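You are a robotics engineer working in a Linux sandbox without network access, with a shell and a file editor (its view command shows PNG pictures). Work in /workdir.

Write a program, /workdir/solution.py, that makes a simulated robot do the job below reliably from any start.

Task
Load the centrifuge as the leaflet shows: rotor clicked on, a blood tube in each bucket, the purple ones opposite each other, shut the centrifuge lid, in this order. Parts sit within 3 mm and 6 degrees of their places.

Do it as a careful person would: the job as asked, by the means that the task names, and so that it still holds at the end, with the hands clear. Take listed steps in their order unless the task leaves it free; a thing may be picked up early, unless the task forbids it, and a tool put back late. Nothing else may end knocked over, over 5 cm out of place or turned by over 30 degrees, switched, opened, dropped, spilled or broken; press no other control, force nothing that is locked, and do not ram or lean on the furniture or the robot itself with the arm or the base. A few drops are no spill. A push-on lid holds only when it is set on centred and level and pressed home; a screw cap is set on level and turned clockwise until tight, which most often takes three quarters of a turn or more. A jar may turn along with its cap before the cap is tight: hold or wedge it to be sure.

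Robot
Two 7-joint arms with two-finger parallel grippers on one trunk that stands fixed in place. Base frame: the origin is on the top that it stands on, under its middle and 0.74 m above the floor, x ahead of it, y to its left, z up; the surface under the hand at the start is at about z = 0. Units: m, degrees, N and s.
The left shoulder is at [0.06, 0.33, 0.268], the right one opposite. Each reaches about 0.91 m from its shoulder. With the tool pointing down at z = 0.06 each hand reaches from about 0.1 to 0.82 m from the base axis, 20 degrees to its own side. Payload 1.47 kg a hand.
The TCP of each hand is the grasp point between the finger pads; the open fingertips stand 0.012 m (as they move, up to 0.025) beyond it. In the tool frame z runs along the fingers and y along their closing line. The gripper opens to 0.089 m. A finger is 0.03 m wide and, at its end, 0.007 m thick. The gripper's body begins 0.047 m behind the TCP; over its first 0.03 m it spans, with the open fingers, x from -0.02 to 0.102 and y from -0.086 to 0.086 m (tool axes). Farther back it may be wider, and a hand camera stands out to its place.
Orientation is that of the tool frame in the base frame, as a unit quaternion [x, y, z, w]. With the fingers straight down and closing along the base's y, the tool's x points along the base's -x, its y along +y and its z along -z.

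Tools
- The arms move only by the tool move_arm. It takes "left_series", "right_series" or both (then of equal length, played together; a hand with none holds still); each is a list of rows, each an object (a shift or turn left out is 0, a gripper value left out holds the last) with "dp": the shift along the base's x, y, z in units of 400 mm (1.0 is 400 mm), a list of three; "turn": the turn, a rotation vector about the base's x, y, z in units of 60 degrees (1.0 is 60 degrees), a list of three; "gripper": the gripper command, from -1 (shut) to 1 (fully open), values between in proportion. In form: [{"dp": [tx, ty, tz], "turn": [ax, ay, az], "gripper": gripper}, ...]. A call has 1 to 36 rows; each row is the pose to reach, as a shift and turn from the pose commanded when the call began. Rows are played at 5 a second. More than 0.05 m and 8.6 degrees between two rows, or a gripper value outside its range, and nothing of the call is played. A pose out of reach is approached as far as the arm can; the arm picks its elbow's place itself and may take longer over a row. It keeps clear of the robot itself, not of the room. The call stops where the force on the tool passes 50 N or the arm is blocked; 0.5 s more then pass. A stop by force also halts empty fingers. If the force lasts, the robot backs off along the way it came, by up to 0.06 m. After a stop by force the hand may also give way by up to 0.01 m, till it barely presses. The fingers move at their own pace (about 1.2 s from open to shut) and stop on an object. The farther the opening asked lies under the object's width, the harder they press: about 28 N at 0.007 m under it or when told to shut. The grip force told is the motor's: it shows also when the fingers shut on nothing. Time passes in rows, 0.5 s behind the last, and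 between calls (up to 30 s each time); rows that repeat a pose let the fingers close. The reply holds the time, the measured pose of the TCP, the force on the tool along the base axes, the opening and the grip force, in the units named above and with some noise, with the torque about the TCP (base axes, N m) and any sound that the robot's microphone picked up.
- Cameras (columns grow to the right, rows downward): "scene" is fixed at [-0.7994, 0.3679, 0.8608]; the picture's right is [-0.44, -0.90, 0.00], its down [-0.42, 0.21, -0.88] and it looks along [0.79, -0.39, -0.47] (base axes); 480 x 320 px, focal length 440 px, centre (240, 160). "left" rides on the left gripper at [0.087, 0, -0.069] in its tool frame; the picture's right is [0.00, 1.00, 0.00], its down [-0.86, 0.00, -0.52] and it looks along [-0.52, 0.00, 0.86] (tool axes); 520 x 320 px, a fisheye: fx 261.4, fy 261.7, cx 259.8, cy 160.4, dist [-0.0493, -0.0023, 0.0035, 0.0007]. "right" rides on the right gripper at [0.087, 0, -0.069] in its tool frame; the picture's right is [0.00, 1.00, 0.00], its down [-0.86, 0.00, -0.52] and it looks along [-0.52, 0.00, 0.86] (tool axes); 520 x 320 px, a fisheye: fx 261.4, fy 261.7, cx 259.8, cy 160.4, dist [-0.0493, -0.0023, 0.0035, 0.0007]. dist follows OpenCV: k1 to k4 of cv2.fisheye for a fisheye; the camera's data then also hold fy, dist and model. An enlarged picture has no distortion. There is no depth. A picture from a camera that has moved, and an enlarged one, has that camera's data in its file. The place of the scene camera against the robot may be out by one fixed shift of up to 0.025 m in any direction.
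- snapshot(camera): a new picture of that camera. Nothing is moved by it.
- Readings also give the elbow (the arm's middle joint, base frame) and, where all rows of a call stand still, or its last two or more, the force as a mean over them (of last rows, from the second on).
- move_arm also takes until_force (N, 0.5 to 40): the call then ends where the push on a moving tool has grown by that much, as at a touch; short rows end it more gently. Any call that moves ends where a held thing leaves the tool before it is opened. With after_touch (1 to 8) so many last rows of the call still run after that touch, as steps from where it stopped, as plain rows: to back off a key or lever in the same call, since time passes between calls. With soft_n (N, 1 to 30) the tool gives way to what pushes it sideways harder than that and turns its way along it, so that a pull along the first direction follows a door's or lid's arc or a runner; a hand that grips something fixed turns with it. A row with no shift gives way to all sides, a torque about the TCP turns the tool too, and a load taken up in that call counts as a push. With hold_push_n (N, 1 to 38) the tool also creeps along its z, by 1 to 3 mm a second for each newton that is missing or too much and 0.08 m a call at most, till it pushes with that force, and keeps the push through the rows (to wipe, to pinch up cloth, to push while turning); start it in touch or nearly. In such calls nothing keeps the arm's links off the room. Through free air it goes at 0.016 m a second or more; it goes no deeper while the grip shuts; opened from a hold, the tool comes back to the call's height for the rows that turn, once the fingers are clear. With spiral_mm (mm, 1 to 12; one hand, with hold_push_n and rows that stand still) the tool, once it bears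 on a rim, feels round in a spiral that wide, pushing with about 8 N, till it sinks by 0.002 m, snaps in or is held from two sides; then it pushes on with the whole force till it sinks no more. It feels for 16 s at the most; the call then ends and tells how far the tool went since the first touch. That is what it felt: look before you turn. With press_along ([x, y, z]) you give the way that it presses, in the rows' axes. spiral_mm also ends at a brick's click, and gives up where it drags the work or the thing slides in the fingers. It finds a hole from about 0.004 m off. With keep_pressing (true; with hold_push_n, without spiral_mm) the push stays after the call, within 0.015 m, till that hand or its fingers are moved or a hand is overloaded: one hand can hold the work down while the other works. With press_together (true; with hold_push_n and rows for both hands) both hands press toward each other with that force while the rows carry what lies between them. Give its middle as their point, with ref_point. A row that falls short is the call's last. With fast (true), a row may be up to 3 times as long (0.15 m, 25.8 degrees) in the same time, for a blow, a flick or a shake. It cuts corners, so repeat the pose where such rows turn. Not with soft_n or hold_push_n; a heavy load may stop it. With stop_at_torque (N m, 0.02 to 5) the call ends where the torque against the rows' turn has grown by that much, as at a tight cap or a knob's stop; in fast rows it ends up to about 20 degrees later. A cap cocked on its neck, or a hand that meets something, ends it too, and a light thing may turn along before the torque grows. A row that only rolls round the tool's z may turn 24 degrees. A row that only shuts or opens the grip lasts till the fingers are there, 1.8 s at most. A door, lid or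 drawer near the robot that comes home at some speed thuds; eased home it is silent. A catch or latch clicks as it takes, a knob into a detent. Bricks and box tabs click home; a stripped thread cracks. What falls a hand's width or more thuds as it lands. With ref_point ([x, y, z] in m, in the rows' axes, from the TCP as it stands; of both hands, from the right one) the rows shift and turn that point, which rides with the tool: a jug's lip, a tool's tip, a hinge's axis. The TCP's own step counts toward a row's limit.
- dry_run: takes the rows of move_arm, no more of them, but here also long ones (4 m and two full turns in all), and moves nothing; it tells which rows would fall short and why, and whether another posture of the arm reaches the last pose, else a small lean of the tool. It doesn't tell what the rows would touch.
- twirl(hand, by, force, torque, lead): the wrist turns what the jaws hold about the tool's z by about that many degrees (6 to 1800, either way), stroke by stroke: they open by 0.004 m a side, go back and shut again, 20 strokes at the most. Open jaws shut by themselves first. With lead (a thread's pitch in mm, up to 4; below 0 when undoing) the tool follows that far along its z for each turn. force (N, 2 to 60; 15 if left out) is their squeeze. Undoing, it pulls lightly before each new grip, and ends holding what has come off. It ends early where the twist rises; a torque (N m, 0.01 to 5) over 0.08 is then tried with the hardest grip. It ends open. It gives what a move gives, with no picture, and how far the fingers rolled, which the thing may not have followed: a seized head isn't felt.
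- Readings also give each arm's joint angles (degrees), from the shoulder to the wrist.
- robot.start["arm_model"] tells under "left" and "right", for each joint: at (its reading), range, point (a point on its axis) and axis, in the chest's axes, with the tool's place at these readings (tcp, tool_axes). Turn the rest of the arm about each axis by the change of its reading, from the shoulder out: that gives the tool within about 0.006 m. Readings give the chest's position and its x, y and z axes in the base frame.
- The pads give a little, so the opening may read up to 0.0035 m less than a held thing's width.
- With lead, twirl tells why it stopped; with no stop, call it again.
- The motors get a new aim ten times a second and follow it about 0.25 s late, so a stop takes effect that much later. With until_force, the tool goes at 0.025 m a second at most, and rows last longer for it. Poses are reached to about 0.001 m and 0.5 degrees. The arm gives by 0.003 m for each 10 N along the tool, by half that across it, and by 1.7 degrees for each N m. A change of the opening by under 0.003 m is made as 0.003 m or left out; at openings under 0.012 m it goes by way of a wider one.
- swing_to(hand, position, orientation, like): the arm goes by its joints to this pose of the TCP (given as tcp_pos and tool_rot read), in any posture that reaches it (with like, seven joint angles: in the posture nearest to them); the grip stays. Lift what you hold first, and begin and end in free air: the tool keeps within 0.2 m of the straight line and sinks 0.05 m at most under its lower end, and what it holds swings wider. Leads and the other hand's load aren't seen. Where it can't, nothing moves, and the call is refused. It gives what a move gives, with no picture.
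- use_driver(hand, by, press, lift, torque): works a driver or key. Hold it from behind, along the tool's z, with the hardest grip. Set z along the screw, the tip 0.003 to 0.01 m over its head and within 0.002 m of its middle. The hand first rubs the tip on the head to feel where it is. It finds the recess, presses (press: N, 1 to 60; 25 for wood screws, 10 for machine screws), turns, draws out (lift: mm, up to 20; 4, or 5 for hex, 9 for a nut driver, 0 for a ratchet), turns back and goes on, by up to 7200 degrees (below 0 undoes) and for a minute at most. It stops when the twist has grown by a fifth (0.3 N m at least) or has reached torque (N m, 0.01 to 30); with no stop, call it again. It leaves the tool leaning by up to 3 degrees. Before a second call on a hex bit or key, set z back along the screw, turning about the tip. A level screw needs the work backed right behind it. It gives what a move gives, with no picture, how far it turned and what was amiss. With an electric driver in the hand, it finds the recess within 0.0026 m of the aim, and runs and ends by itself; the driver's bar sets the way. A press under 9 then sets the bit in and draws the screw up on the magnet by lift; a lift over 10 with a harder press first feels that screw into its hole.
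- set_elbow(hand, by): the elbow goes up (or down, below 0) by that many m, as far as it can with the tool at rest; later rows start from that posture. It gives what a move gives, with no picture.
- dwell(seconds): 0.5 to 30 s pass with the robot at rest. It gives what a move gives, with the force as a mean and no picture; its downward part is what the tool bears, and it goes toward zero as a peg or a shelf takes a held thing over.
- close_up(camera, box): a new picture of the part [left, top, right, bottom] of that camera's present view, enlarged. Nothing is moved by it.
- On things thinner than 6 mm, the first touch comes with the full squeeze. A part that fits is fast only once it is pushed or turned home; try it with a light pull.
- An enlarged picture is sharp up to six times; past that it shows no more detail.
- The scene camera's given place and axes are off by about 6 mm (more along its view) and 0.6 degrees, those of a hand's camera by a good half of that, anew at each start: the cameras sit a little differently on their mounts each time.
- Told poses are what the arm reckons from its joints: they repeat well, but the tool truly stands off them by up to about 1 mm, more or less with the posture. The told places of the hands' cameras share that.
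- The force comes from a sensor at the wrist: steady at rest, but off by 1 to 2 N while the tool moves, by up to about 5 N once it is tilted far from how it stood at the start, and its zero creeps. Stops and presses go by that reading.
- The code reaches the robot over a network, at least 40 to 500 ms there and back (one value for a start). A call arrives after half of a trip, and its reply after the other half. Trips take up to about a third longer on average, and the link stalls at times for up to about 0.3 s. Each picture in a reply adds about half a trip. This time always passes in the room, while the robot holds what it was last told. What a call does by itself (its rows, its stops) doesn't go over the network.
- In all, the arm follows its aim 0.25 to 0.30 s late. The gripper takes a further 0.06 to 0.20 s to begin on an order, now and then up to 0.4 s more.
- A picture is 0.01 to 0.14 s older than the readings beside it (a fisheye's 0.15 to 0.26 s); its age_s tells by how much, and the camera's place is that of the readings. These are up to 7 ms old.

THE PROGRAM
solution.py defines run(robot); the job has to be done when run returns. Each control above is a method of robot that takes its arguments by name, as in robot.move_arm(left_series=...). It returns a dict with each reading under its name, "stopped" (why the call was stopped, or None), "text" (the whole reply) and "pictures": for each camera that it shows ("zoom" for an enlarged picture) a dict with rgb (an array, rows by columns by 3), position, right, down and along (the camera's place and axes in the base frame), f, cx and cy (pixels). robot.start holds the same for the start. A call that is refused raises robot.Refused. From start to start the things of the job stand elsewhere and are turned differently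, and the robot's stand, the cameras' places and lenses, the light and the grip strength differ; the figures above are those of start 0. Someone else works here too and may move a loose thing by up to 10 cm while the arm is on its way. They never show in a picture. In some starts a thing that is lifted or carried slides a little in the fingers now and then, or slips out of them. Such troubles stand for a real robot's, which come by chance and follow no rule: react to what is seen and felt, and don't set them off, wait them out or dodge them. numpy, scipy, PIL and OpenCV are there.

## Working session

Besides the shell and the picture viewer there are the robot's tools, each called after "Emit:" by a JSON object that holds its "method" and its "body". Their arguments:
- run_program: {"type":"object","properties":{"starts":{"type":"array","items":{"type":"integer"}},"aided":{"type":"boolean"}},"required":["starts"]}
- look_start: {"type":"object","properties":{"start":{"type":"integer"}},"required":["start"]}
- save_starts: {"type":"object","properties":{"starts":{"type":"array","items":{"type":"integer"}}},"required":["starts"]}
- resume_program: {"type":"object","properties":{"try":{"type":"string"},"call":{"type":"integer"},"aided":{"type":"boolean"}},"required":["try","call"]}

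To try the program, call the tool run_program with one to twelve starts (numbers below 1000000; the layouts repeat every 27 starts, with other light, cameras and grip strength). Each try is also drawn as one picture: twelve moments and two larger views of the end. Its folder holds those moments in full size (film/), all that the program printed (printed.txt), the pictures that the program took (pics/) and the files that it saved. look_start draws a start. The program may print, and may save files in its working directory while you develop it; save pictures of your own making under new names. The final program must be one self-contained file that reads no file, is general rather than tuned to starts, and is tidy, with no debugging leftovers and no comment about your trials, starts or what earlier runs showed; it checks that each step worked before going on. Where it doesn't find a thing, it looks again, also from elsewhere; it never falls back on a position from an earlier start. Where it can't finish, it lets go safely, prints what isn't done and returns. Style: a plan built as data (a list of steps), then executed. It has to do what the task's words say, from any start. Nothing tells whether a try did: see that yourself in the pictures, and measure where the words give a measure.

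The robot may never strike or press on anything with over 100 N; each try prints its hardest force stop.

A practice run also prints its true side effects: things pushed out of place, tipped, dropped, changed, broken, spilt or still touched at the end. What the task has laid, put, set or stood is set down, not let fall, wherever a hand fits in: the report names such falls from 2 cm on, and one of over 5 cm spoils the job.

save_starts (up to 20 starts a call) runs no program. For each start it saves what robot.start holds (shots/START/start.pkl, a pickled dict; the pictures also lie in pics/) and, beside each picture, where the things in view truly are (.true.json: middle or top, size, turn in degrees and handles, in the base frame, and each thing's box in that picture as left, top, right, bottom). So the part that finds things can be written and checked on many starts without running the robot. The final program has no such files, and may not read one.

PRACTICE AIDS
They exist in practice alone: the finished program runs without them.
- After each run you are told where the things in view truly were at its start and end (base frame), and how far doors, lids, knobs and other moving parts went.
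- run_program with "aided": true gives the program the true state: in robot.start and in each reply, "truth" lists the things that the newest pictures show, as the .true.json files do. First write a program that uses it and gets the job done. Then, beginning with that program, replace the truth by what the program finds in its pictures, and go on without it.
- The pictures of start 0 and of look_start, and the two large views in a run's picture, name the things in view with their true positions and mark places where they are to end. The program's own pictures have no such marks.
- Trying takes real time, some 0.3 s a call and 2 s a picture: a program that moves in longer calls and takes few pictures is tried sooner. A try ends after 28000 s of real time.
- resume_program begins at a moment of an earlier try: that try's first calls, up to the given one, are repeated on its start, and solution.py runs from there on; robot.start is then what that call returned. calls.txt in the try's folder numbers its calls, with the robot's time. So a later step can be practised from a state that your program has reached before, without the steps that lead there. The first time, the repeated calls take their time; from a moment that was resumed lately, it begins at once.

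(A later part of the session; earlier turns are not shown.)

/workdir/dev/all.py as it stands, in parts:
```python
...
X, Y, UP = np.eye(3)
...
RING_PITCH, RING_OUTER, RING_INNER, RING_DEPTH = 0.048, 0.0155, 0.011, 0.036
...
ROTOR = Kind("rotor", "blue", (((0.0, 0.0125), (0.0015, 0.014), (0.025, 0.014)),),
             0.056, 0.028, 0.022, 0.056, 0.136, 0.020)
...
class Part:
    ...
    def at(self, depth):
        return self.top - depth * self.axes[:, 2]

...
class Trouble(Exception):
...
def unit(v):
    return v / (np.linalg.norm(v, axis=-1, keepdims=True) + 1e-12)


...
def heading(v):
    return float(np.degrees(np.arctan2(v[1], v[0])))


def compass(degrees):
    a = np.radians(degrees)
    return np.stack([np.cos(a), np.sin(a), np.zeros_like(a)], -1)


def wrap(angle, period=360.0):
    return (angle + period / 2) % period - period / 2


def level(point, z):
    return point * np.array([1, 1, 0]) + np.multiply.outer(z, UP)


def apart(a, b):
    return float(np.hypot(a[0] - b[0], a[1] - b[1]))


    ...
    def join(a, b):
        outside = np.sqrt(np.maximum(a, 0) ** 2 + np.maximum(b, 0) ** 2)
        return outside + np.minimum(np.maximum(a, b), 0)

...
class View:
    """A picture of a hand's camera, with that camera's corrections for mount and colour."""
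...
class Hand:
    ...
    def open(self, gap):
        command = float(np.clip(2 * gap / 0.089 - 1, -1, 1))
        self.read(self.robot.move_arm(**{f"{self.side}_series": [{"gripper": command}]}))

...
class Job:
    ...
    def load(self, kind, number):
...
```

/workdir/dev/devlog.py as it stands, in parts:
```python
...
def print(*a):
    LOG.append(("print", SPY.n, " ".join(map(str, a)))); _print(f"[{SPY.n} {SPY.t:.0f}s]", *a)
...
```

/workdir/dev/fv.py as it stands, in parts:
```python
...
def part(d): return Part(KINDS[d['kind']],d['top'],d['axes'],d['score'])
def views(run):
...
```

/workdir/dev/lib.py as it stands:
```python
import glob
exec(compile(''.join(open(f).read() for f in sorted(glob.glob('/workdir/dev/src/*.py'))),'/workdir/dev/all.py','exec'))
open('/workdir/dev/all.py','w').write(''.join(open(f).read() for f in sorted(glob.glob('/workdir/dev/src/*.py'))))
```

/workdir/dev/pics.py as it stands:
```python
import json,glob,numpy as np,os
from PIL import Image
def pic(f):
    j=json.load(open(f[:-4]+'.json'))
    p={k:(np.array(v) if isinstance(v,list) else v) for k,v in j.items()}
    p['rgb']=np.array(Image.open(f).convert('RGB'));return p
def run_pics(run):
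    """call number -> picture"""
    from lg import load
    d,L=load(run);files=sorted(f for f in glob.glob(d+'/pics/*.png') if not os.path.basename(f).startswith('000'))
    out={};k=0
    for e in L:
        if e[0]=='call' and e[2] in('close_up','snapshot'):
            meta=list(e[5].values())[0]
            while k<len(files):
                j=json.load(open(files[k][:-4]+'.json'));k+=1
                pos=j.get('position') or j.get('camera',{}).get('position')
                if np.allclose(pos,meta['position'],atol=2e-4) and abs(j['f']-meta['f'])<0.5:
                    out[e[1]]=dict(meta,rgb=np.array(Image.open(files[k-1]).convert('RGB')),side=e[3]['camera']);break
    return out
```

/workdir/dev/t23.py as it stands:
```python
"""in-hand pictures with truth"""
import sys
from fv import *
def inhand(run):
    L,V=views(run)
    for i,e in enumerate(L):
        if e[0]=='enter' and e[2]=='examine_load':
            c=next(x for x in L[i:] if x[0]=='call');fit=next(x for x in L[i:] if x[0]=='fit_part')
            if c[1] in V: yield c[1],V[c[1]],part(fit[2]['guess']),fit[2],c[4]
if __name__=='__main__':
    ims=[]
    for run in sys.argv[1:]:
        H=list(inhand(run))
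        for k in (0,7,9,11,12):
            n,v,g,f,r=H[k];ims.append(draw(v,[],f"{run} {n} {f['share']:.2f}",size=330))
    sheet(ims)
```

Emit:
{"method": "run_program", "body": {"starts": [124,123,126,131,118,119,115,110,111,113,114,116], "aided": true}}

```text
start 124: the program ran to its end; ended at 484 s after 310 calls; force stops 0; side effects: none; picture: runs/020_start124/film.png
truly, at the start (base frame, m): bucket middle [0.306, 0.144, 0.032], turned -127.0 degrees; bucket middle [0.156, -0.296, 0.032], turned -138.0 degrees; bucket middle [0.472, 0.082, 0.032], turned 168.0 degrees; bucket middle [0.074, -0.129, 0.032], turned 116.0 degrees; bucket middle [0.186, -0.255, 0.032], turned 14.0 degrees; bucket middle [0.3, -0.395, 0.032], turned 120.0 degrees; blood tube middle [0.253, 0.022, 0.048], turned -112.0 degrees; blood tube middle [0.184, 0.032, 0.048], turned -87.0 degrees; blood tube middle [0.246, -0.047, 0.048], turned -62.0 degrees; blood tube middle [0.284, -0.017, 0.048], turned -37.0 degrees; blood tube middle [0.215, -0.007, 0.048], turned -12.0 degrees; blood tube middle [0.222, 0.061, 0.048], turned 13.0 degrees; rotor middle [0.47, -0.404, 0.028], turned 46.0 degrees; centrifuge lid middle [0.493, -0.073, 0.246], turned to 100.0 degrees (shut 0.0, open 100.0)
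truly, at the end (base frame, m): bucket middle [0.43, -0.165, 0.086], turned 160.0 degrees; bucket middle [0.34, -0.196, 0.086], turned 139.0 degrees; bucket middle [0.394, -0.134, 0.086], turned -36.0 degrees; bucket middle [0.349, -0.15, 0.086], turned -14.0 degrees; blood tube middle [0.394, -0.134, 0.108], turned -72.0 degrees; blood tube middle [0.349, -0.15, 0.108], turned -22.0 degrees; rotor middle [0.385, -0.18, 0.108], turned 79.0 degrees; centrifuge lid middle [0.382, -0.184, 0.141], turned to -0.0 degrees (shut 0.0, open 100.0); centrifuge middle [0.378, -0.187, 0.067], turned -45.0 degrees; bucket rack middle [0.148, -0.071, 0.02], turned -45.0 degrees; tube rack middle [0.234, 0.007, 0.023], turned -52.0 degrees
truly, parts that move: centrifuge lid turns from 0 (shut) to 100 (open) degrees: 100 at the start, -0 to 100 on the way, -0 at the end
[310 484s] The centrifuge is loaded and shut.
[310 484s] real 962s cpu 29s

start 123: the program ran to its end; ended at 623 s after 331 calls; force stops 0; side effects: none; picture: runs/020_start123/film.png
truly, at the start (base frame, m): bucket middle [0.09, 0.124, 0.032], turned 18.0 degrees; bucket middle [0.052, -0.242, 0.032], turned 159.0 degrees; bucket middle [0.063, 0.069, 0.032], turned 147.0 degrees; bucket middle [0.21, -0.317, 0.032], turned -23.0 degrees; bucket middle [0.009, -0.087, 0.032], turned -39.0 degrees; bucket middle [0.108, -0.225, 0.032], turned 29.0 degrees; blood tube middle [0.254, 0.081, 0.048], turned -90.0 degrees; blood tube middle [0.186, 0.065, 0.048], turned -65.0 degrees; blood tube middle [0.273, 0.015, 0.048], turned -40.0 degrees; blood tube middle [0.297, 0.056, 0.048], turned -15.0 degrees; blood tube middle [0.23, 0.04, 0.048], turned 10.0 degrees; blood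 tube middle [0.211, 0.106, 0.048], turned 35.0 degrees; rotor middle [0.526, -0.439, 0.028], turned 49.0 degrees; centrifuge lid middle [0.493, -0.073, 0.246], turned to 100.0 degrees (shut 0.0, open 100.0)
truly, at the end (base frame, m): bucket middle [0.373, -0.226, 0.086], turned -72.0 degrees; bucket middle [0.339, -0.192, 0.086], turned -121.0 degrees; rotor middle [0.385, -0.18, 0.108], turned 75.0 degrees; centrifuge lid middle [0.382, -0.184, 0.141], turned to -0.0 degrees (shut 0.0, open 100.0); centrifuge middle [0.378, -0.187, 0.067], turned -45.0 degrees; bucket rack middle [0.148, -0.071, 0.02], turned -45.0 degrees; tube rack middle [0.241, 0.06, 0.023], turned -30.0 degrees
truly, parts that move: centrifuge lid turns from 0 (shut) to 100 (open) degrees: 100 at the start, -0 to 100 on the way, -0 at the end
[331 623s] The centrifuge is loaded and shut.
[331 623s] real 1182s cpu 47s

start 126: the program ran to its end; ended at 522 s after 347 calls; force stops 0; side effects: none; picture: runs/020_start126/film.png
truly, at the start (base frame, m): bucket middle [0.295, 0.192, 0.032], turned -69.0 degrees; bucket middle [0.167, -0.288, 0.032], turned 19.0 degrees; bucket middle [0.03, -0.204, 0.032], turned -109.0 degrees; bucket middle [0.512, 0.084, 0.032], turned 145.0 degrees; bucket middle [0.096, 0.087, 0.032], turned -7.0 degrees; bucket middle [0.227, -0.296, 0.032], turned -56.0 degrees; blood tube middle [0.272, 0.047, 0.048], turned -106.0 degrees; blood tube middle [0.203, 0.049, 0.048], turned -81.0 degrees; blood tube middle [0.272, -0.023, 0.048], turned -56.0 degrees; blood tube middle [0.307, 0.011, 0.048], turned -31.0 degrees; blood tube middle [0.238, 0.013, 0.048], turned -6.0 degrees; blood tube middle [0.237, 0.082, 0.048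], turned 19.0 degrees; rotor middle [0.515, -0.504, 0.028], turned 48.0 degrees; centrifuge lid middle [0.493, -0.073, 0.246], turned to 100.0 degrees (shut 0.0, open 100.0)
truly, at the end (base frame, m): bucket middle [0.352, -0.146, 0.086], turned 155.0 degrees; bucket middle [0.339, -0.192, 0.086], turned 73.0 degrees; bucket middle [0.419, -0.215, 0.086], turned 24.0 degrees; bucket middle [0.372, -0.226, 0.086], turned -33.0 degrees; rotor middle [0.385, -0.18, 0.108], turned 135.0 degrees; centrifuge lid middle [0.382, -0.184, 0.141], turned to -0.0 degrees (shut 0.0, open 100.0); centrifuge middle [0.378, -0.187, 0.067], turned -45.0 degrees; bucket rack middle [0.148, -0.071, 0.02], turned -45.0 degrees; tube rack middle [0.255, 0.03, 0.023], turned -46.0 degrees
truly, parts that move: centrifuge lid turns from 0 (shut) to 100 (open) degrees: 100 at the start, -0 to 100 on the way, -0 at the end
[347 522s] The centrifuge is loaded and shut.
[347 522s] real 1069s cpu 36s

start 131: the program ran to its end; ended at 813 s after 549 calls; force stops 0; side effects: none; picture: runs/020_start131/film.png
truly, at the start (base frame, m): bucket middle [0.152, 0.11, 0.032], turned -20.0 degrees; bucket middle [0.149, -0.273, 0.032], turned 38.0 degrees; bucket middle [0.375, 0.149, 0.032], turned 150.0 degrees; bucket middle [0.465, 0.104, 0.032], turned -97.0 degrees; bucket middle [0.03, -0.233, 0.032], turned -77.0 degrees; bucket middle [0.161, -0.003, 0.032], turned -35.0 degrees; blood tube middle [0.285, 0.026, 0.048], turned -105.0 degrees; blood tube middle [0.216, 0.027, 0.048], turned -80.0 degrees; blood tube middle [0.286, -0.044, 0.048], turned -55.0 degrees; blood tube middle [0.32, -0.01, 0.048], turned -30.0 degrees; blood tube middle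 [0.251, -0.008, 0.048], turned -5.0 degrees; blood tube middle [0.25, 0.061, 0.048], turned 20.0 degrees; rotor middle [0.471, -0.408, 0.028], turned 131.0 degrees; centrifuge lid middle [0.493, -0.073, 0.246], turned to 100.0 degrees (shut 0.0, open 100.0)
truly, at the end (base frame, m): bucket middle [0.489, -0.453, 0.012], turned 103.0 degrees; bucket middle [0.374, -0.226, 0.086], turned -75.0 degrees; bucket middle [0.398, -0.135, 0.086], turned 34.0 degrees; bucket middle [0.35, -0.146, 0.086], turned 172.0 degrees; bucket middle [0.339, -0.193, 0.086], turned 29.0 degrees; bucket middle [0.42, -0.214, 0.086], turned -52.0 degrees; blood tube middle [0.294, 0.036, 0.048], turned -100.0 degrees; blood tube middle [0.411, -0.198, 0.074], turned -111.0 degrees; blood tube middle [0.448, -0.168, 0.072], turned -80.0 degrees; blood tube middle [0.332, 0.003, 0.048], turned -25.0 degrees; blood tube middle [0.241, -0.031, 0.034], turned -80.0 degrees; blood tube middle [0.254, 0.068, 0.048], turned 26.0 degrees; rotor middle [0.385, -0.18, 0.108], turned -164.0 degrees; centrifuge lid middle [0.493, -0.073, 0.246], turned to 100.0 degrees (shut 0.0, open 100.0); centrifuge middle [0.378, -0.187, 0.067], turned -45.0 degrees; tube rack middle [0.278, 0.018, 0.023], turned -40.0 degrees
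truly, parts that move: centrifuge lid turns from 0 (shut) to 100 (open) degrees: 100 at the start, 100 to 100 on the way, 100 at the end
[119 168s] hang a bucket in ring 2: the bucket did not go into its place
[224 348s] hang a bucket in ring 6: no free way for the left arm
[237 368s] hang a bucket in ring 6: no free way for the left arm
[289 452s] put a red tube in bucket 2: the red tube is not seen in its seat
[344 524s] put a red tube in bucket 2: the red tube did not go into its place
[406 612s] put a red tube in bucket 2: the red tube did not go into its place
[468 702s] put a red tube in bucket 2: the red tube did not go into its place
[498 745s] put a red tube in bucket 2: the fingers missed the red tube
[548 809s] put a red tube in bucket 2: the red tube is not seen in its seat
[549 813s] Not done: put a red tube in bucket 2; put a red tube in bucket 3; put a red tube in bucket 5; put a red tube in bucket 6; put a purple tube in bucket 1; put a purple tube in bucket 4; shut the lid
[549 813s] real 1660s cpu 64s

start 118: the program ran to its end; ended at 435 s after 284 calls; force stops 0; side effects: none; picture: runs/020_start118/film.png
truly, at the start (base frame, m): bucket middle [0.428, -0.219, 0.032], turned 162.0 degrees; bucket middle [0.281, -0.242, 0.032], turned 19.0 degrees; bucket middle [0.265, -0.189, 0.032], turned -68.0 degrees; bucket middle [0.111, 0.21, 0.032], turned -176.0 degrees; bucket middle [0.068, -0.042, 0.032], turned 81.0 degrees; bucket middle [0.078, -0.137, 0.032], turned 173.0 degrees; blood tube middle [0.161, 0.082, 0.048], turned -63.0 degrees; blood tube middle [0.109, 0.037, 0.048], turned -38.0 degrees; blood tube middle [0.209, 0.032, 0.048], turned -13.0 degrees; blood tube middle [0.211, 0.08, 0.048],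 turned 12.0 degrees; blood tube middle [0.159, 0.035, 0.048], turned 37.0 degrees; blood tube middle [0.111, 0.085, 0.048], turned 62.0 degrees; rotor middle [0.676, -0.197, 0.028], turned -170.0 degrees; centrifuge lid middle [0.45, 0.148, 0.246], turned to 100.0 degrees (shut 0.0, open 100.0)
truly, at the end (base frame, m): bucket middle [0.402, -0.004, 0.086], turned -92.0 degrees; bucket middle [0.473, 0.037, 0.086], turned -151.0 degrees; bucket middle [0.425, 0.038, 0.086], turned -7.0 degrees; bucket middle [0.426, -0.045, 0.086], turned 135.0 degrees; bucket middle [0.068, -0.042, 0.032], turned 81.0 degrees; bucket middle [0.498, -0.004, 0.086], turned 129.0 degrees; blood tube middle [0.161, 0.082, 0.048], turned -63.0 degrees; blood tube middle [0.109, 0.037, 0.048], turned -38.0 degrees; blood tube middle [0.209, 0.032, 0.048], turned -13.0 degrees; blood tube middle [0.211, 0.08, 0.048], turned 12.0 degrees; blood tube middle [0.159, 0.035, 0.048], turned 37.0 degrees; blood tube middle [0.111, 0.085, 0.048], turned 62.0 degrees; rotor middle [0.45, -0.004, 0.108], turned -120.0 degrees; centrifuge lid middle [0.45, 0.148, 0.246], turned to 100.0 degrees (shut 0.0, open 100.0); tube rack middle [0.16, 0.059, 0.023], turned -3.0 degrees
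truly, parts that move: centrifuge lid turns from 0 (shut) to 100 (open) degrees: 100 at the start, 100 to 100 on the way, 100 at the end
[234 356s] hang a bucket in ring 6: the other arm is in the way
[284 434s] roach(hand, way.postures) File "solution.py", line 1340, in approach self.make_way(hand, postures) File "solution.py", line 1832, in new r = old(self, *a, **k) File "solution.py", line 1328, in make_way distances, places = idle.distance(parks, wanted), idle.linkage.tool(parks)[0] File "solution.py", line 869, in distance return gaps.reshape(len(np.atleast_2d(postures)), -1).min(1) ValueError: cannot reshape array of size 0 into shape (0,newaxis) 
[284 434s] real 822s cpu 34s

start 119: the program ran to its end; ended at 607 s after 331 calls; force stops 0; side effects: none; picture: runs/020_start119/film.png
truly, at the start (base frame, m): bucket middle [0.284, -0.028, 0.032], turned 175.0 degrees; bucket middle [0.282, 0.063, 0.032], turned -126.0 degrees; bucket middle [0.328, 0.031, 0.032], turned 134.0 degrees; bucket middle [0.406, 0.086, 0.032], turned 136.0 degrees; bucket middle [0.157, -0.007, 0.032], turned 62.0 degrees; bucket middle [0.555, 0.264, 0.032], turned 90.0 degrees; blood tube middle [0.119, 0.179, 0.048], turned -15.0 degrees; blood tube middle [0.117, 0.109, 0.048], turned 10.0 degrees; blood tube middle [0.188, 0.179, 0.048], turned 35.0 degrees; blood tube middle [0.155, 0.214, 0.048], turned 60.0 degrees; blood tube middle [0.153, 0.144, 0.048], turned 85.0 degrees; blood tube middle [0.083, 0.144, 0.048], turned 110.0 degrees; rotor middle [0.586, 0.469, 0.028], turned 138.0 degrees; centrifuge lid middle [0.214, 0.422, 0.246], turned to 100.0 degrees (shut 0.0, open 100.0)
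truly, at the end (base frame, m): bucket middle [0.289, 0.28, 0.086], turned -50.0 degrees; bucket middle [0.309, 0.36, 0.086], turned -112.0 degrees; bucket middle [0.275, 0.326, 0.086], turned 134.0 degrees; bucket middle [0.336, 0.269, 0.086], turned -151.0 degrees; bucket middle [0.369, 0.303, 0.086], turned -3.0 degrees; blood tube middle [0.355, 0.349, 0.108], turned -91.0 degrees; blood tube middle [0.335, 0.269, 0.108], turned 39.0 degrees; blood tube middle [0.275, 0.326, 0.108], turned 5.0 degrees; blood tube middle [0.289, 0.28, 0.108], turned 15.0 degrees; blood tube middle [0.369, 0.304, 0.108], turned 55.0 degrees; blood tube middle [0.309, 0.36, 0.108], turned 169.0 degrees; rotor middle [0.322, 0.315, 0.108], turned 166.0 degrees; centrifuge lid middle [0.325, 0.311, 0.141], turned to -0.0 degrees (shut 0.0, open 100.0); centrifuge middle [0.329, 0.308, 0.067], turned 45.0 degrees; bucket rack middle [0.212, 0.078, 0.02], turned 45.0 degrees; tube rack middle [0.135, 0.161, 0.023], turned 44.0 degrees
truly, parts that move: centrifuge lid turns from 0 (shut) to 100 (open) degrees: 100 at the start, -0 to 100 on the way, -0 at the end
[331 607s] The centrifuge is loaded and shut.
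[331 607s] real 1148s cpu 32s

start 115: the program ran to its end; ended at 1690 s after 823 calls; force stops 0; side effects: none; picture: runs/020_start115/film.png
truly, at the start (base frame, m): bucket middle [0.042, -0.2, 0.032], turned 55.0 degrees; bucket middle [0.083, -0.169, 0.032], turned 87.0 degrees; bucket middle [0.211, -0.134, 0.032], turned 57.0 degrees; bucket middle [0.383, 0.15, 0.032], turned 173.0 degrees; bucket middle [0.429, 0.041, 0.032], turned 98.0 degrees; bucket middle [0.126, 0.11, 0.032], turned -157.0 degrees; blood tube middle [0.258, 0.024, 0.048], turned -100.0 degrees; blood tube middle [0.188, 0.02, 0.048], turned -75.0 degrees; blood tube middle [0.264, -0.045, 0.048], turned -50.0 degrees; blood tube middle [0.296, -0.008, 0.048], turned -25.0 degrees; blood tube middle [0.226, -0.012, 0.048], turned 0.0 degrees; blood tube middle [0.219, 0.057, 0.048], turned 25.0 degrees; rotor middle [0.483, -0.457, 0.028], turned -46.0 degrees; centrifuge lid middle [0.493, -0.073, 0.246], turned to 100.0 degrees (shut 0.0, open 100.0)
truly, at the end (base frame, m): bucket middle [0.419, -0.214, 0.086], turned 158.0 degrees; bucket middle [0.398, -0.134, 0.086], turned -39.0 degrees; bucket middle [0.211, -0.134, 0.032], turned 57.0 degrees; bucket middle [0.339, -0.193, 0.086], turned 144.0 degrees; bucket middle [0.351, -0.146, 0.086], turned -153.0 degrees; bucket middle [0.432, -0.168, 0.086], turned 98.0 degrees; blood tube middle [0.258, 0.024, 0.048], turned -100.0 degrees; blood tube middle [0.188, 0.02, 0.048], turned -75.0 degrees; blood tube middle [0.219, 0.057, 0.048], turned 25.0 degrees; rotor middle [0.385, -0.18, 0.108], turned 15.0 degrees; centrifuge lid middle [0.493, -0.073, 0.246], turned to 100.0 degrees (shut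 0.0, open 100.0)
truly, parts that move: centrifuge lid turns from 0 (shut) to 100 (open) degrees: 100 at the start, 100 to 100 on the way, 100 at the end
[262 539s] hang a bucket in ring 6: no bucket could be taken where it seemed to be
[381 767s] hang a bucket in ring 6: no bucket could be taken where it seemed to be
[526 1051s] hang a bucket in ring 6: no bucket could be taken where it seemed to be
[690 1386s] hang a bucket in ring 6: no bucket could be taken where it seemed to be
[784 1592s] hang a bucket in ring 6: no bucket found within reach
[823 1690s] hang a bucket in ring 6: no bucket found within reach
[823 1690s] Not done: hang a bucket in ring 6; put a red tube in bucket 2; put a red tube in bucket 3; put a red tube in bucket 5; put a red tube in bucket 6; put a purple tube in bucket 1; put a purple tube in bucket 4; shut the lid
[823 1690s] real 2762s cpu 188s

start 110: the program ran to its end; ended at 503 s after 315 calls; force stops 0; side effects: none; picture: runs/020_start110/film.png
truly, at the start (base frame, m): bucket middle [0.086, -0.16, 0.032], turned -76.0 degrees; bucket middle [0.157, -0.195, 0.032], turned 60.0 degrees; bucket middle [0.202, -0.303, 0.032], turned 26.0 degrees; bucket middle [0.008, -0.186, 0.032], turned 129.0 degrees; bucket middle [0.015, -0.1, 0.032], turned 148.0 degrees; bucket middle [0.228, -0.359, 0.032], turned 27.0 degrees; blood tube middle [0.342, 0.108, 0.048], turned -77.0 degrees; blood tube middle [0.28, 0.077, 0.048], turned -52.0 degrees; blood tube middle [0.376, 0.048, 0.048], turned -27.0 degrees; blood tube middle [0.39, 0.093, 0.048], turned -2.0 degrees; blood tube middle [0.328, 0.062, 0.048], turned 23.0 degrees; blood tube middle [0.295, 0.123, 0.048], turned 48.0 degrees; rotor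 middle [0.486, -0.42, 0.028], turned 116.0 degrees; centrifuge lid middle [0.493, -0.073, 0.246], turned to 100.0 degrees (shut 0.0, open 100.0)
truly, at the end (base frame, m): blood tube middle [0.352, -0.147, 0.108], turned -122.0 degrees; centrifuge lid middle [0.382, -0.184, 0.141], turned to -0.0 degrees (shut 0.0, open 100.0); centrifuge middle [0.378, -0.187, 0.067], turned -45.0 degrees; bucket rack middle [0.148, -0.071, 0.02], turned -45.0 degrees
truly, parts that move: centrifuge lid turns from 0 (shut) to 100 (open) degrees: 100 at the start, -0 to 100 on the way, -0 at the end
[315 503s] The centrifuge is loaded and shut.
[315 503s] real 1009s cpu 27s

start 111: the program ran to its end; ended at 631 s after 357 calls; force stops 0; side effects: none; picture: runs/020_start111/film.png
truly, at the start (base frame, m): bucket middle [0.158, -0.157, 0.032], turned -25.0 degrees; bucket middle [0.054, 0.118, 0.032], turned -23.0 degrees; bucket middle [0.196, -0.264, 0.032], turned 76.0 degrees; bucket middle [0.202, -0.114, 0.032], turned 49.0 degrees; bucket middle [0.036, -0.089, 0.032], turned 49.0 degrees; bucket middle [0.313, -0.403, 0.032], turned -170.0 degrees; blood tube middle [0.347, 0.104, 0.048], turned -93.0 degrees; blood tube middle [0.279, 0.091, 0.048], turned -68.0 degrees; blood tube middle [0.362, 0.036, 0.048], turned -43.0 degrees; blood tube middle [0.389, 0.076, 0.048], turned -18.0 degrees; blood tube middle [0.321, 0.064, 0.048], turned 7.0 degrees; blood tube middle [0.305, 0.131, 0.048], turned 32.0 degrees; rotor middle [0.502, -0.427, 0.028], turned -106.0 degrees; centrifuge lid middle [0.493, -0.073, 0.246], turned to 100.0 degrees (shut 0.0, open 100.0)
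truly, at the end (base frame, m): bucket middle [0.374, -0.227, 0.086], turned 49.0 degrees; blood tube middle [0.42, -0.214, 0.108], turned -108.0 degrees; blood tube middle [0.34, -0.192, 0.108], turned -28.0 degrees; blood tube middle [0.352, -0.146, 0.108], turned -33.0 degrees; blood tube middle [0.399, -0.134, 0.108], turned -23.0 degrees; centrifuge lid middle [0.382, -0.184, 0.141], turned to -0.0 degrees (shut 0.0, open 100.0); centrifuge middle [0.378, -0.187, 0.067], turned -45.0 degrees; bucket rack middle [0.183, -0.027, 0.02], turned -65.0 degrees
truly, parts that move: centrifuge lid turns from 0 (shut) to 100 (open) degrees: 100 at the start, -0 to 100 on the way, -0 at the end
[147 251s] hang a bucket in ring 4: the fingers missed the bucket
[357 631s] The centrifuge is loaded and shut.
[357 631s] real 1192s cpu 37s

start 113: the program ran to its end; ended at 526 s after 309 calls; force stops 0; side effects: none; picture: runs/020_start113/film.png
truly, at the start (base frame, m): bucket middle [0.203, -0.295, 0.032], turned 90.0 degrees; bucket middle [0.458, 0.047, 0.032], turned -106.0 degrees; bucket middle [0.086, 0.098, 0.032], turned -91.0 degrees; bucket middle [0.349, 0.173, 0.032], turned 37.0 degrees; bucket middle [0.088, -0.141, 0.032], turned 49.0 degrees; bucket middle [0.037, -0.1, 0.032], turned -55.0 degrees; blood tube middle [0.233, 0.067, 0.048], turned -102.0 degrees; blood tube middle [0.163, 0.065, 0.048], turned -77.0 degrees; blood tube middle [0.237, -0.003, 0.048], turned -52.0 degrees; blood tube middle [0.27, 0.033, 0.048], turned -27.0 degrees; blood tube middle [0.2, 0.031, 0.048], turned -2.0 degrees; blood tube middle [0.196, 0.1, 0.048], turned 23.0 degrees; rotor middle [0.544, -0.402, 0.028], turned 117.0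 degrees; centrifuge lid middle [0.493, -0.073, 0.246], turned to 100.0 degrees (shut 0.0, open 100.0)
truly, at the end (base frame, m): bucket middle [0.398, -0.134, 0.086], turned -111.0 degrees; bucket middle [0.352, -0.147, 0.086], turned -115.0 degrees; blood tube middle [0.352, -0.147, 0.108], turned -13.0 degrees; rotor middle [0.385, -0.18, 0.108], turned -165.0 degrees; centrifuge lid middle [0.382, -0.184, 0.141], turned to -0.0 degrees (shut 0.0, open 100.0); centrifuge middle [0.378, -0.187, 0.067], turned -45.0 degrees; bucket rack middle [0.148, -0.071, 0.02], turned -45.0 degrees; tube rack middle [0.217, 0.049, 0.023], turned -43.0 degrees
truly, parts that move: centrifuge lid turns from 0 (shut) to 100 (open) degrees: 100 at the start, -0 to 100 on the way, -0 at the end
[309 526s] The centrifuge is loaded and shut.
[309 526s] real 1021s cpu 29s

start 114: the program ran to its end; ended at 500 s after 334 calls; force stops 0; side effects: none; picture: runs/020_start114/film.png
truly, at the start (base frame, m): bucket middle [0.105, -0.021, 0.032], turned 114.0 degrees; bucket middle [0.031, -0.21, 0.032], turned 30.0 degrees; bucket middle [0.267, -0.45, 0.032], turned -15.0 degrees; bucket middle [0.41, 0.02, 0.032], turned 135.0 degrees; bucket middle [0.095, -0.223, 0.032], turned 62.0 degrees; bucket middle [0.344, 0.104, 0.032], turned 152.0 degrees; blood tube middle [0.276, -0.049, 0.048], turned -101.0 degrees; blood tube middle [0.207, -0.052, 0.048], turned -76.0 degrees; blood tube middle [0.282, -0.118, 0.048], turned -51.0 degrees; blood tube middle [0.314, -0.082, 0.048], turned -26.0 degrees; blood tube middle [0.244, -0.085, 0.048], turned -1.0 degrees; blood tube middle [0.239, -0.016, 0.048], turned 24.0 degrees; rotor middle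 [0.549, -0.596, 0.028], turned 135.0 degrees; centrifuge lid middle [0.493, -0.143, 0.246], turned to 100.0 degrees (shut 0.0, open 100.0)
truly, at the end (base frame, m): bucket middle [0.432, -0.239, 0.086], turned -13.0 degrees; bucket middle [0.398, -0.205, 0.086], turned -168.0 degrees; bucket middle [0.339, -0.263, 0.086], turned 135.0 degrees; blood tube middle [0.42, -0.286, 0.108], turned 168.0 degrees; blood tube middle [0.432, -0.239, 0.108], turned -136.0 degrees; blood tube middle [0.338, -0.264, 0.108], turned -82.0 degrees; blood tube middle [0.352, -0.217, 0.108], turned -41.0 degrees; blood tube middle [0.398, -0.205, 0.108], turned -76.0 degrees; blood tube middle [0.374, -0.298, 0.108], turned -22.0 degrees; centrifuge lid middle [0.382, -0.254, 0.141], turned to -0.0 degrees (shut 0.0, open 100.0); centrifuge middle [0.378, -0.258, 0.067], turned -45.0 degrees; tube rack middle [0.258, -0.069, 0.023], turned -42.0 degrees; bucket rack middle [0.137, -0.114, 0.02], turned -44.0 degrees
truly, parts that move: centrifuge lid turns from 0 (shut) to 100 (open) degrees: 100 at the start, -0 to 100 on the way, -0 at the end
[334 500s] The centrifuge is loaded and shut.
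[334 500s] real 1014s cpu 31s

start 116: the program ran to its end; ended at 687 s after 442 calls; force stops 0; side effects: none; picture: runs/020_start116/film.png
truly, at the start (base frame, m): bucket middle [0.074, -0.137, 0.032], turned 156.0 degrees; bucket middle [0.42, 0.085, 0.032], turned 161.0 degrees; bucket middle [0.0, -0.129, 0.032], turned -174.0 degrees; bucket middle [0.076, 0.104, 0.032], turned -64.0 degrees; bucket middle [0.147, 0.145, 0.032], turned -171.0 degrees; bucket middle [0.185, -0.245, 0.032], turned 132.0 degrees; blood tube middle [0.269, 0.047, 0.048], turned -114.0 degrees; blood tube middle [0.201, 0.058, 0.048], turned -89.0 degrees; blood tube middle [0.261, -0.022, 0.048], turned -64.0 degrees; blood tube middle [0.299, 0.007, 0.048], turned -39.0 degrees; blood tube middle [0.231, 0.018, 0.048], turned -14.0 degrees; blood tube middle [0.24, 0.087, 0.048], turned 11.0 degrees; rotor middle [0.544, -0.474, 0.028], turned -53.0 degrees; centrifuge lid middle [0.493, -0.073, 0.246], turned to 100.0 degrees (shut 0.0, open 100.0)
truly, at the end (base frame, m): bucket middle [0.398, -0.134, 0.086], turned 4.0 degrees; bucket middle [0.339, -0.193, 0.086], turned 117.0 degrees; bucket middle [0.352, -0.146, 0.086], turned -91.0 degrees; bucket middle [0.431, -0.168, 0.086], turned 81.0 degrees; blood tube middle [0.352, -0.146, 0.108], turned -144.0 degrees; blood tube middle [0.398, -0.134, 0.108], turned -164.0 degrees; blood tube middle [0.374, -0.227, 0.108], turned -94.0 degrees; blood tube middle [0.42, -0.214, 0.108], turned -9.0 degrees; blood tube middle [0.339, -0.193, 0.108], turned -29.0 degrees; blood tube middle [0.431, -0.168, 0.108], turned -63.0 degrees; rotor middle [0.385, -0.18, 0.108], turned 15.0 degrees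; centrifuge lid middle [0.382, -0.184, 0.141], turned to -0.0 degrees (shut 0.0, open 100.0); centrifuge middle [0.378, -0.187, 0.067], turned -45.0 degrees; bucket rack middle [0.148, -0.071, 0.02], turned -45.0 degrees; tube rack middle [0.249, 0.033, 0.023], turned -54.0 degrees
truly, parts that move: centrifuge lid turns from 0 (shut) to 100 (open) degrees: 100 at the start, -0 to 100 on the way, -0 at the end
[212 312s] hang a bucket in ring 4: the bucket did not go into its place
[365 557s] put a red tube in bucket 5: the red tube is not seen in its seat
[442 687s] The centrifuge is loaded and shut.
[442 687s] real 1362s cpu 27s
```

```bash
cd /workdir/dev; cat > t24.py <<'E'
"""true vs believed in-hand pose at examine_load; texts of unusual stops"""
import sys
from fv import *
from t23 import inhand
NAME={'rotor':'rotor','bucket':'bucket'}
def true_of(g,r):
    T=[t for t in r.get('truth',[]) if t['name']==NAME.get(g.kind.name,'blood tube')]
    c=g.at(g.kind.length/2)
    return min(T,key=lambda t:np.linalg.norm(t['centre']-c),default=None),c
if __name__=='__main__':
  for run in sys.argv[1:]:
    out=[]
    for n,v,g,fi,r in inhand(run):
        t,c=true_of(g,r)
        if t is None: out.append(f'{n}:none');continue
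        d=(t['centre']-c)*1000;x=level(v.tool_turn[:,0],0.);x=unit(x);y=v.tool_turn[:,1]
        tilt=t.get('tilt',0)
        if np.linalg.norm(d)>2.2 or tilt>2.5: out.append(f"{n}{g.kind.name[:2]}: x{d@x:.1f} y{d@y:.1f} z{d[2]:.1f} tilt{tilt} sh{fi['share']:.2f};")
    print(run,' '.join(out))
    d,L=load(run)
    for e in L:
        if e[0]=='call' and e[4].get('stopped') and 'as was asked' not in e[4]['stopped']: print('   ',e[1],e[4]['stopped'][:200])
        if e[0]=='call' and 'heard' in e[4]['text'] and 'click' not in e[4]['text'] and 'snap' not in e[4]['text']: print('   ',e[1],[l for l in e[4]['text'].split('\n') if 'heard' in l])
E
python3 t24.py 19:109 19:112 19:129 $(for s in 124 123 126 131 118 119 115 110 111 113 114 116; do echo 20:$s; done) | cut -c1-700
```

```text
19:109 78bu: x-2.6 y0.8 z-0.3 tilt0 sh0.68; 156bu: x-2.2 y-1.2 z-0.2 tilt0 sh0.63;
19:112 39ro: x4.3 y-0.0 z-0.7 tilt0 sh0.54; 70bu: x-2.5 y0.2 z0.5 tilt1 sh0.70; 92bu: x2.5 y-0.4 z-1.0 tilt0 sh0.85; 240bu: x-2.1 y7.2 z1.3 tilt15 sh0.35; 284re: x3.1 y0.5 z-0.5 tilt1 sh1.00; 363pu: x-2.5 y0.3 z0.7 tilt1 sh0.00;
19:129 300bu: x0.2 y1.0 z-2.1 tilt5 sh0.48;
20:124 37ro: x-0.9 y-0.8 z-1.9 tilt0 sh0.38; 166bu: x-0.6 y-2.5 z-1.1 tilt6 sh0.40;
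20:123 81bu: x2.5 y1.3 z-0.5 tilt1 sh0.92; 216re: x2.5 y-1.0 z-0.4 tilt0 sh1.00; 235re: x2.1 y-1.5 z-0.7 tilt1 sh1.00;
20:126 38ro: x2.2 y-0.5 z0.0 tilt0 sh0.42;
20:131 122bu: x14.2 y0.3 z7.4 tilt47 sh0.28; 255bu: x-1.8 y0.8 z-1.7 tilt3 sh0.61; 409re: x0.9 y-0.8 z2.6 tilt2 sh0.96; 471re: x-10.2 y-0.5 z1.3 tilt22 sh0.52;
20:118 48ro: x2.3 y1.1 z0.4 tilt0 sh0.59;
20:119 246re: x2.7 y0.4 z0.4 tilt0 sh1.00;
20:115 
20:110 
20:111 74bu: x-2.4 y-0.1 z-0.1 tilt1 sh0.59;
20:113 
20:114 76bu: x3.1 y0.8 z-0.0 tilt0 sh0.86; 198bu: x-2.5 y-0.8 z0.0 tilt0 sh0.58;
20:116 42ro: x2.0 y0.1 z-1.0 tilt0 sh0.54; 322re: x2.7 y0.0 z0.2 tilt1 sh0.88; 340re: x2.2 y-0.2 z-0.3 tilt1 sh0.89; 359re: x2.9 y0.1 z-0.0 tilt0 sh1.00;
```

```bash
cd /workdir/dev; python3 lg.py 20:131 68 135 | cut -c1-140 | grep -v "waiting" | awk 'NR<36 || NR>62' ; python3 fv.py 20:131 75 83 122
```

```text
68 104s r move_ [419.0 -212.0 215.7] F[0.5 0.3 0.5] g37.6 4r [0 0 88] 
69 close_up right
   fit bucket 2 [421.2 -213.8 118.0] d [0.6 0.4 0.0] tilt 0.0 share 0.88
   chosen bucket [150 111] right 1.5 lean 0
70 107s r move_ [419.1 -212.1 215.2] F[0.6 0.4 -0.3] g52.8 1r  
71 109s r swing [307.6 -41.9 240.2] F[-0.2 -0.1 -0.2] g52.4 q[47 -18 2 133 1 65 153] dq2 
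72 110s r swing [150.1 110.8 134.7] F[0.0 0.2 -0.7] g52.8 q[70 4 8 129 -1 48 154] dq8 
73 snapshot right
74 close_up right
   fit bucket 2 [152.8 108.2 64.0] d [0.6 -0.8 0.0] tilt 0.0 share 0.79
   fit bucket 2 [152.8 108.2 64.0] d [-0.6 4.1 0.0] tilt 0.0 share 0.80
   fit bucket 2 [154.7 104.2 64.0] d [-0.0 5.0 0.0] tilt 0.0 share 0.31
   fit bucket 2 [152.9 108.2 64.0] d [1.9 -5.6 0.0] tilt 0.0 share 0.79
75 dry_run None
76 112s r move_ [152.5 108.2 135.0] F[0.3 -0.1 -0.2] g52.8 1r [2 -3 -0] 
77 115s r move_ [153.0 107.9 71.9] F[0.1 -0.2 0.0] g52.8 14r [0 0 -63]until_force=6 
78 116s r move_ [153.0 107.9 71.8] F[0.2 -0.1 0.2] g27.0 1r  
79 118s r move_ [153.1 107.9 182.3] F[0.0 0.1 -0.5] g27.0 7r [0 0 110] 
80 120s r swing [326.8 -24.3 330.6] F[-0.1 -0.1 -0.5] g27.0 q[47 -14 2 115 0 79 159] dq2 
81 122s r swing [432.2 -168.8 283.9] F[0.1 0.3 -0.5] g27.0 q[23 -14 1 122 0 72 158] dq1 
82 123s r swing [432.4 -167.7 233.6] F[0.2 -0.2 -0.2] g27.0 q[22 -12 1 129 0 64 158] dq1 
83 close_up right
   fit bucket 2 [433.2 -167.6 226.3] d [-0.1 0.1 0.3] tilt 0.0 share 0.67
84 124s r move_ [432.6 -167.6 234.1] F[0.1 0.3 -0.5] g27.0 1r [0 -0 0] 
85 128s r move_ [432.2 -168.0 170.2] F[0.3 0.0 -0.1] g27.0 29r [0 0 -113]until_force=4 STOP stopped in row 18  
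86 129s r move_ [432.2 -168.1 168.5] F[-0.3 -0.3 -0.4] g27.0 13r [0 0 -50]until_force=7 STOP stopped in row 3 ( 
87 131s r move_ [432.2 -167.5 160.1] F[0.4 -0.6 -0.7] g27.0 12r [0 0 -48]until_force=10 STOP stopped in row 5 ( 
88 132s r move_ [432.2 -167.4 160.2] F[0.4 -0.3 -0.2] g27.0 1r  
89 133s r move_ [434.6 -165.9 175.6] F[-0.3 0.3 -0.5] g27.0 2r [3 2 15] 
90 134s r move_ [434.8 -165.3 172.1] F[-0.7 0.0 -0.6] g27.0 14r [0 0 -55]until_force=4 STOP stopped in row 3 ( 
91 135s r move_ [435.2 -165.1 168.9] F[0.3 -0.1 -0.1] g27.0 13r [0 0 -52]until_force=7 STOP stopped in row 4 ( 
92 137s r move_ [434.2 -165.5 156.3] F[-0.5 0.1 -2.5] g27.0 13r [0 0 -48]until_force=10 STOP stopped in row 6 ( 
93 138s r move_ [434.4 -165.6 156.5] F[-2.5 0.6 -2.3] g27.0 1r  
94 139s r move_ [430.6 -170.8 177.4] F[-0.1 -0.1 -0.4] g27.0 2r [-5 -5 19] 
95 140s r move_ [430.1 -170.7 173.1] F[-0.2 0.9 0.3] g27.0 14r [0 0 -55]until_force=4 STOP stopped in row 3 ( 
121 171s r swing [471.8 -407.5 186.7] F[-0.2 0.1 0.0] g27.0 q[-10 -7 -1 131 0 55 140] dq1 
122 close_up right
   fit bucket 2 [472.8 -406.2 176.9] d [-0.6 1.1 -2.7] tilt 0.0 share 0.28
123 173s r move_ [472.3 -408.8 186.5] F[0.1 -0.1 0.4] g27.0 1r [0 0 0] 
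124 180s r move_ [472.1 -409.0 66.5] F[0.4 -0.1 0.0] g27.0 31r [0 0 -120]until_force=4 
125 181s r move_ [472.0 -408.9 66.4] F[0.1 0.0 0.0] g27.0 1r  
126 182s r move_ [472.0 -409.0 66.4] F[0.3 0.0 0.3] g37.6 1r  
127 183s r move_ [471.9 -409.2 186.6] F[0.2 0.0 -0.3] g37.6 5r [0 -0 120] 
128 184s r move_ [472.2 -409.3 186.8] F[0.0 0.3 -0.6] g49.8 1r  
129 187s r swing [462.5 -280.9 240.3] F[0.2 -0.3 0.0] g49.8 q[6 -13 1 128 0 64 39] dq1 
130 188s r swing [431.9 -167.1 235.7] F[0.2 -0.4 0.2] g49.8 q[23 -12 1 129 -0 64 38] dq1 
131 close_up right
   fit bucket 2 [435.1 -167.3 118.0] d [3.0 0.4 0.0] tilt 0.0 share 0.54
   chosen bucket [472 -408] right 1.0 lean 0
132 191s r move_ [431.9 -167.3 235.6] F[-0.2 -0.2 0.1] g52.4 1r  
133 193s r swing [476.7 -285.2 240.6] F[0.1 0.0 0.1] g52.4 q[6 -10 -0 126 -0 64 38] dq0 
134 194s r swing [472.4 -408.3 135.4] F[0.1 0.0 0.0] g52.4 q[-0 -2 -10 135 -1 47 5] dq10 
135 snapshot right
```

View /workdir/v/m1.png

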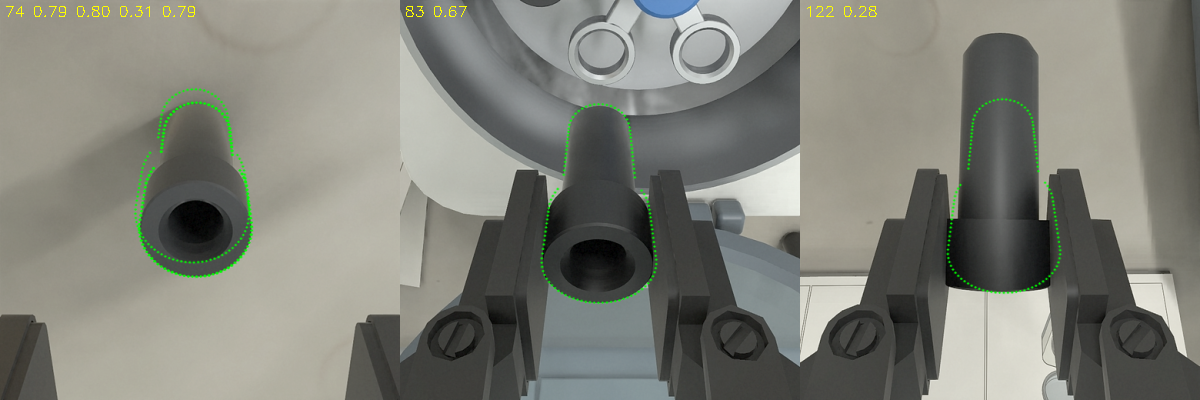

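```bash
cd /workdir/dev; cat > t25.py <<'E'
"""dataset of in-hand pictures over a seat -> /tmp/hand.pkl"""
import sys,pickle
from fv import *
from t24 import true_of
out=[]
for run in sys.argv[1:]:
    L,V=views(run);cal={};side=None
    spindles={};seated=[];rotor_deg=None;deg=None;true_rotor=None
    for e in L:
        if e[0]=='call':
            for t in e[4].get('truth',[]):
                if t['name']=='rotor' and abs(t['centre'][2]-0.108)<0.001: true_rotor=t
    for i,e in enumerate(L):
        if e[0]=='call' and e[2] in('close_up','snapshot'): side=e[3]['camera']
        if e[0]=='fit_centrifuge':
            spindles[side]=e[2][1]
            if deg is None: deg=e[2][2]
        if e[0]=='enter' and e[2]=='check_seat':
            fit=next(x for x in L[i:] if x[0]=='fit_part')[2];g=part(fit['guess'])
            if fit['share']>0.45:
                if g.kind is ROTOR: rotor_deg=deg+wrap(heading(fit['seen']['axes'][:,0])-deg,60)
                seated.append(fit['guess'])
        if e[0]=='enter' and e[2]=='examine_load':
            c=next(x for x in L[i:] if x[0]=='call');fit=next(x for x in L[i:] if x[0]=='fit_part')[2]
            if c[1] not in V: continue
            g=part(fit['guess']);t,_=true_of(g,c[4]);s=c[3]['camera']
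            nxt=[x for x in L[i:] if x[0]=='call' and x[2]=='move_arm'][:2]
            v=dict(V[c[1]].__dict__);v['channels']={}
            out.append(dict(run=run,n=c[1],view=v,guess=fit['guess'],seen=fit['seen'],share=fit['share'],gap=fit['gap'],true=t,spindle=spindles[s],degrees=deg,rotor_deg=rotor_deg,seated=list(seated),true_rotor=true_rotor,side=s,stop_z=nxt[1][4][s+'_tcp_pos'][2]))
pickle.dump(out,open('/tmp/hand.pkl','wb'));print(len(out))
E
python3 t25.py 19:109 19:112 19:129 $(for s in 124 123 126 131 118 119 115 110 111 113 114 116; do echo 20:$s; done)
cat > t26.py <<'E'
from fv import *
import pickle
def hands():
    for o in pickle.load(open('/tmp/hand.pkl','rb')):
        v=View.__new__(View);v.__dict__.update(o['view']);v.channels={};v.__dict__.pop('colours',None);o['view']=v
        o['guess'],o['seen']=part(o['guess']),part(o['seen']);o['seated']=[part(p) for p in o['seated']];g=o['guess']
        if o['true'] is None or apart(g.top,o['spindle'])>0.07: continue
        tr=o['true_rotor'];c=np.array(tr['centre'])
        if g.kind is ROTOR: o['seat']=level(o['spindle'],g.kind.seat_z);o['true_seat']=c
        else:
            rings=o['spindle']+RING_PITCH*compass(o['rotor_deg']+60.*np.arange(6));k=np.linalg.norm((rings-g.top)[:,:2],axis=1).argmin();o['number']=k
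            o['seat']=level(rings[k],g.kind.seat_z);tr_=c+RING_PITCH*compass(tr['yaw']+60.*np.arange(6));o['true_seat']=tr_[np.linalg.norm((tr_-g.top)[:,:2],axis=1).argmin()]
        o['x']=unit(level(v.tool_turn[:,0],0.));o['y']=np.cross(UP,o['x'])
        yield o
if __name__=='__main__':
    from collections import defaultdict
    D=defaultdict(list)
    for o in hands():
        g=o['guess'];M=np.array([o['x'],o['y'],UP])*1000
        ep=M@(o['true']['centre']-g.at(g.kind.length/2));es=M@(o['true_seat']-o['seat'])
        if o['true'].get('tilt',0)<3: D[o['run'],o['side']].append(np.r_[ep,es[:2],(ep-es)[:2]])
    np.set_printoptions(precision=1,suppress=True,linewidth=200,sign=' ')
    for k,r in D.items(): r=np.array(r);print(*k,len(r),'part',r[:,:3].mean(0),r[:,:3].std(0),'seat',r[:,3:5].mean(0),r[:,3:5].std(0),'rel',r[:,5:].mean(0),np.abs(r[:,5:]).max(0))
E
python3 t26.py
```

```text
186
19:109 left 2 part [ 0.3 -0.1 -0.5] [ 0.4  0.2  0.2] seat [-0.8  0.1] [ 0.1  0.1] rel [ 1.1 -0.2] [ 1.5  0.5]
19:109 right 11 part [-0.3  0.5 -0.3] [ 1.3  0.7  0.3] seat [-0.1  0.7] [ 1.3  0.6] rel [-0.2 -0.1] [ 1.8  1. ]
19:112 right 8 part [ 0.4  0.  -0.4] [ 2.5  0.7  0.5] seat [ 0.1  0.3] [ 2.5  0.9] rel [ 0.3 -0.3] [ 2.   1.4]
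19:112 left 4 part [-1.   0.3  0.1] [ 0.9  0.6  0.2] seat [-0.1  0.4] [ 0.9  0.9] rel [-0.9 -0.1] [ 2.2  1.8]
19:129 left 12 part [ 0.1 -0.2 -0.3] [ 0.8  1.3  0.4] seat [-0.  -0.1] [ 0.5  1.1] rel [ 0.1 -0.1] [ 1.1  0.5]
20:124 right 4 part [ 0.   0.2 -0.6] [ 0.6  0.6  0.8] seat [-0.6 -0.3] [ 0.4  0.3] rel [ 0.6  0.5] [ 1.3  1.4]
20:124 left 8 part [-0.5 -0.5 -0.2] [ 0.6  0.8  0.7] seat [-0.8 -0.2] [ 0.6  1. ] rel [ 0.3 -0.3] [ 1.2  1. ]
20:123 right 10 part [ 0.6 -0.4 -0.5] [ 1.1  1.   0.2] seat [ 0.  -0.2] [ 0.3  0.5] rel [ 0.6 -0.1] [ 2.3  1.3]
20:123 left 3 part [ 1.  -0.7  0. ] [ 1.1  0.6  0.5] seat [-0.4 -0.8] [ 1.5  0.2] rel [ 1.4  0.1] [ 1.8  0.6]
20:126 right 9 part [ 0.5  0.4  0. ] [ 1.3  0.8  0.2] seat [ 0.  -0.4] [ 0.6  0.6] rel [ 0.5  0.8] [ 2.   1.9]
20:126 left 4 part [ 0.4 -0.1  0.1] [ 1.2  0.8  0.4] seat [ 0.2  0.3] [ 0.2  0.6] rel [ 0.2 -0.4] [ 1.8  0.8]
20:131 right 9 part [-0.3  0.1 -0.2] [ 1.2  0.6  0.4] seat [-0.6 -0.1] [ 0.7  0.9] rel [ 0.2  0.2] [ 2.2  0.8]
20:131 left 2 part [-0.2  0.4 -0.1] [ 1.   1.4  0.2] seat [ 0.3 -0.4] [ 1.   0.7] rel [-0.5  0.8] [ 0.5  1.4]
20:118 right 6 part [ 0.2 -0.6 -0.2] [ 1.   0.3  0.3] seat [ 0.2 -0.3] [ 0.6  0.4] rel [-0.  -0.3] [ 1.7  0.7]
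20:119 left 5 part [-0.7 -0.3 -0.3] [ 0.9  0.5  0.2] seat [-0.5 -0.3] [ 0.   0.3] rel [-0.2 -0.1] [ 1.5  0.9]
20:119 right 8 part [ 0.7 -0.1 -0.3] [ 1.1  0.5  0.5] seat [ 0.4  0.3] [ 0.8  0.4] rel [ 0.3 -0.4] [ 2.   1.1]
20:115 right 2 part [ 1.4 -0.  -0.4] [ 0.6  0.2  0. ] seat [-0.1 -0. ] [ 0.1  0. ] rel [ 1.6 -0. ] [ 2.2  0.2]
20:115 left 4 part [ 0.2  0.6  0.3] [ 0.9  0.7  0.3] seat [-0.3  0.1] [ 0.3  0.5] rel [ 0.5  0.6] [ 1.5  1.2]
20:110 right 2 part [ 0.4  0.4 -0.2] [ 0.3  0.3  0.2] seat [-0.2 -0.6] [ 0.1  0.4] rel [ 0.6  1. ] [ 0.8  1.7]
20:110 left 11 part [-0.3 -0.2  0.1] [ 0.8  0.5  0.4] seat [-0.1 -0.3] [ 0.7  0.8] rel [-0.2  0.1] [ 1.3  1.8]
20:111 right 12 part [-1.   0.1 -0.1] [ 0.9  0.4  0.2] seat [-0.7 -0.5] [ 0.7  0.8] rel [-0.3  0.6] [ 1.1  1.5]
20:111 left 1 part [-2.   0.   0.6] [ 0.  0.  0.] seat [-1.7 -0.3] [ 0.  0.] rel [-0.3  0.3] [ 0.3  0.3]
20:113 right 4 part [ 0.4  0.3 -0.1] [ 1.   0.3  0.2] seat [-0.5  0.3] [ 0.4  0.4] rel [ 0.9 -0. ] [ 1.7  0.3]
20:113 left 9 part [ 0.3 -0.5 -0.1] [ 0.5  0.5  0.3] seat [-0.1 -0.7] [ 0.6  0.5] rel [ 0.4  0.2] [ 0.9  0.7]
20:114 right 9 part [-0.1  0.5 -0.1] [ 1.1  0.4  0.3] seat [-0.2 -0.6] [ 0.4  0.2] rel [ 0.1  1.2] [ 1.8  1.5]
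20:114 left 4 part [ 0.9 -1.1  0.1] [ 1.3  0.6  0.2] seat [ 0.9 -1.7] [ 1.2  0.7] rel [ 0.1  0.6] [ 1.1  1.8]
20:116 right 9 part [ 0.9  0.3 -0.4] [ 1.1  0.4  0.3] seat [-0.1  0.1] [ 1.   1.1] rel [ 1.   0.2] [ 3.   1.7]
20:116 left 5 part [ 1.8 -0.3  0. ] [ 1.   0.4  0.3] seat [ 0.7 -0.6] [ 0.7  0.4] rel [ 1.1  0.4] [ 1.7  1.1]
```

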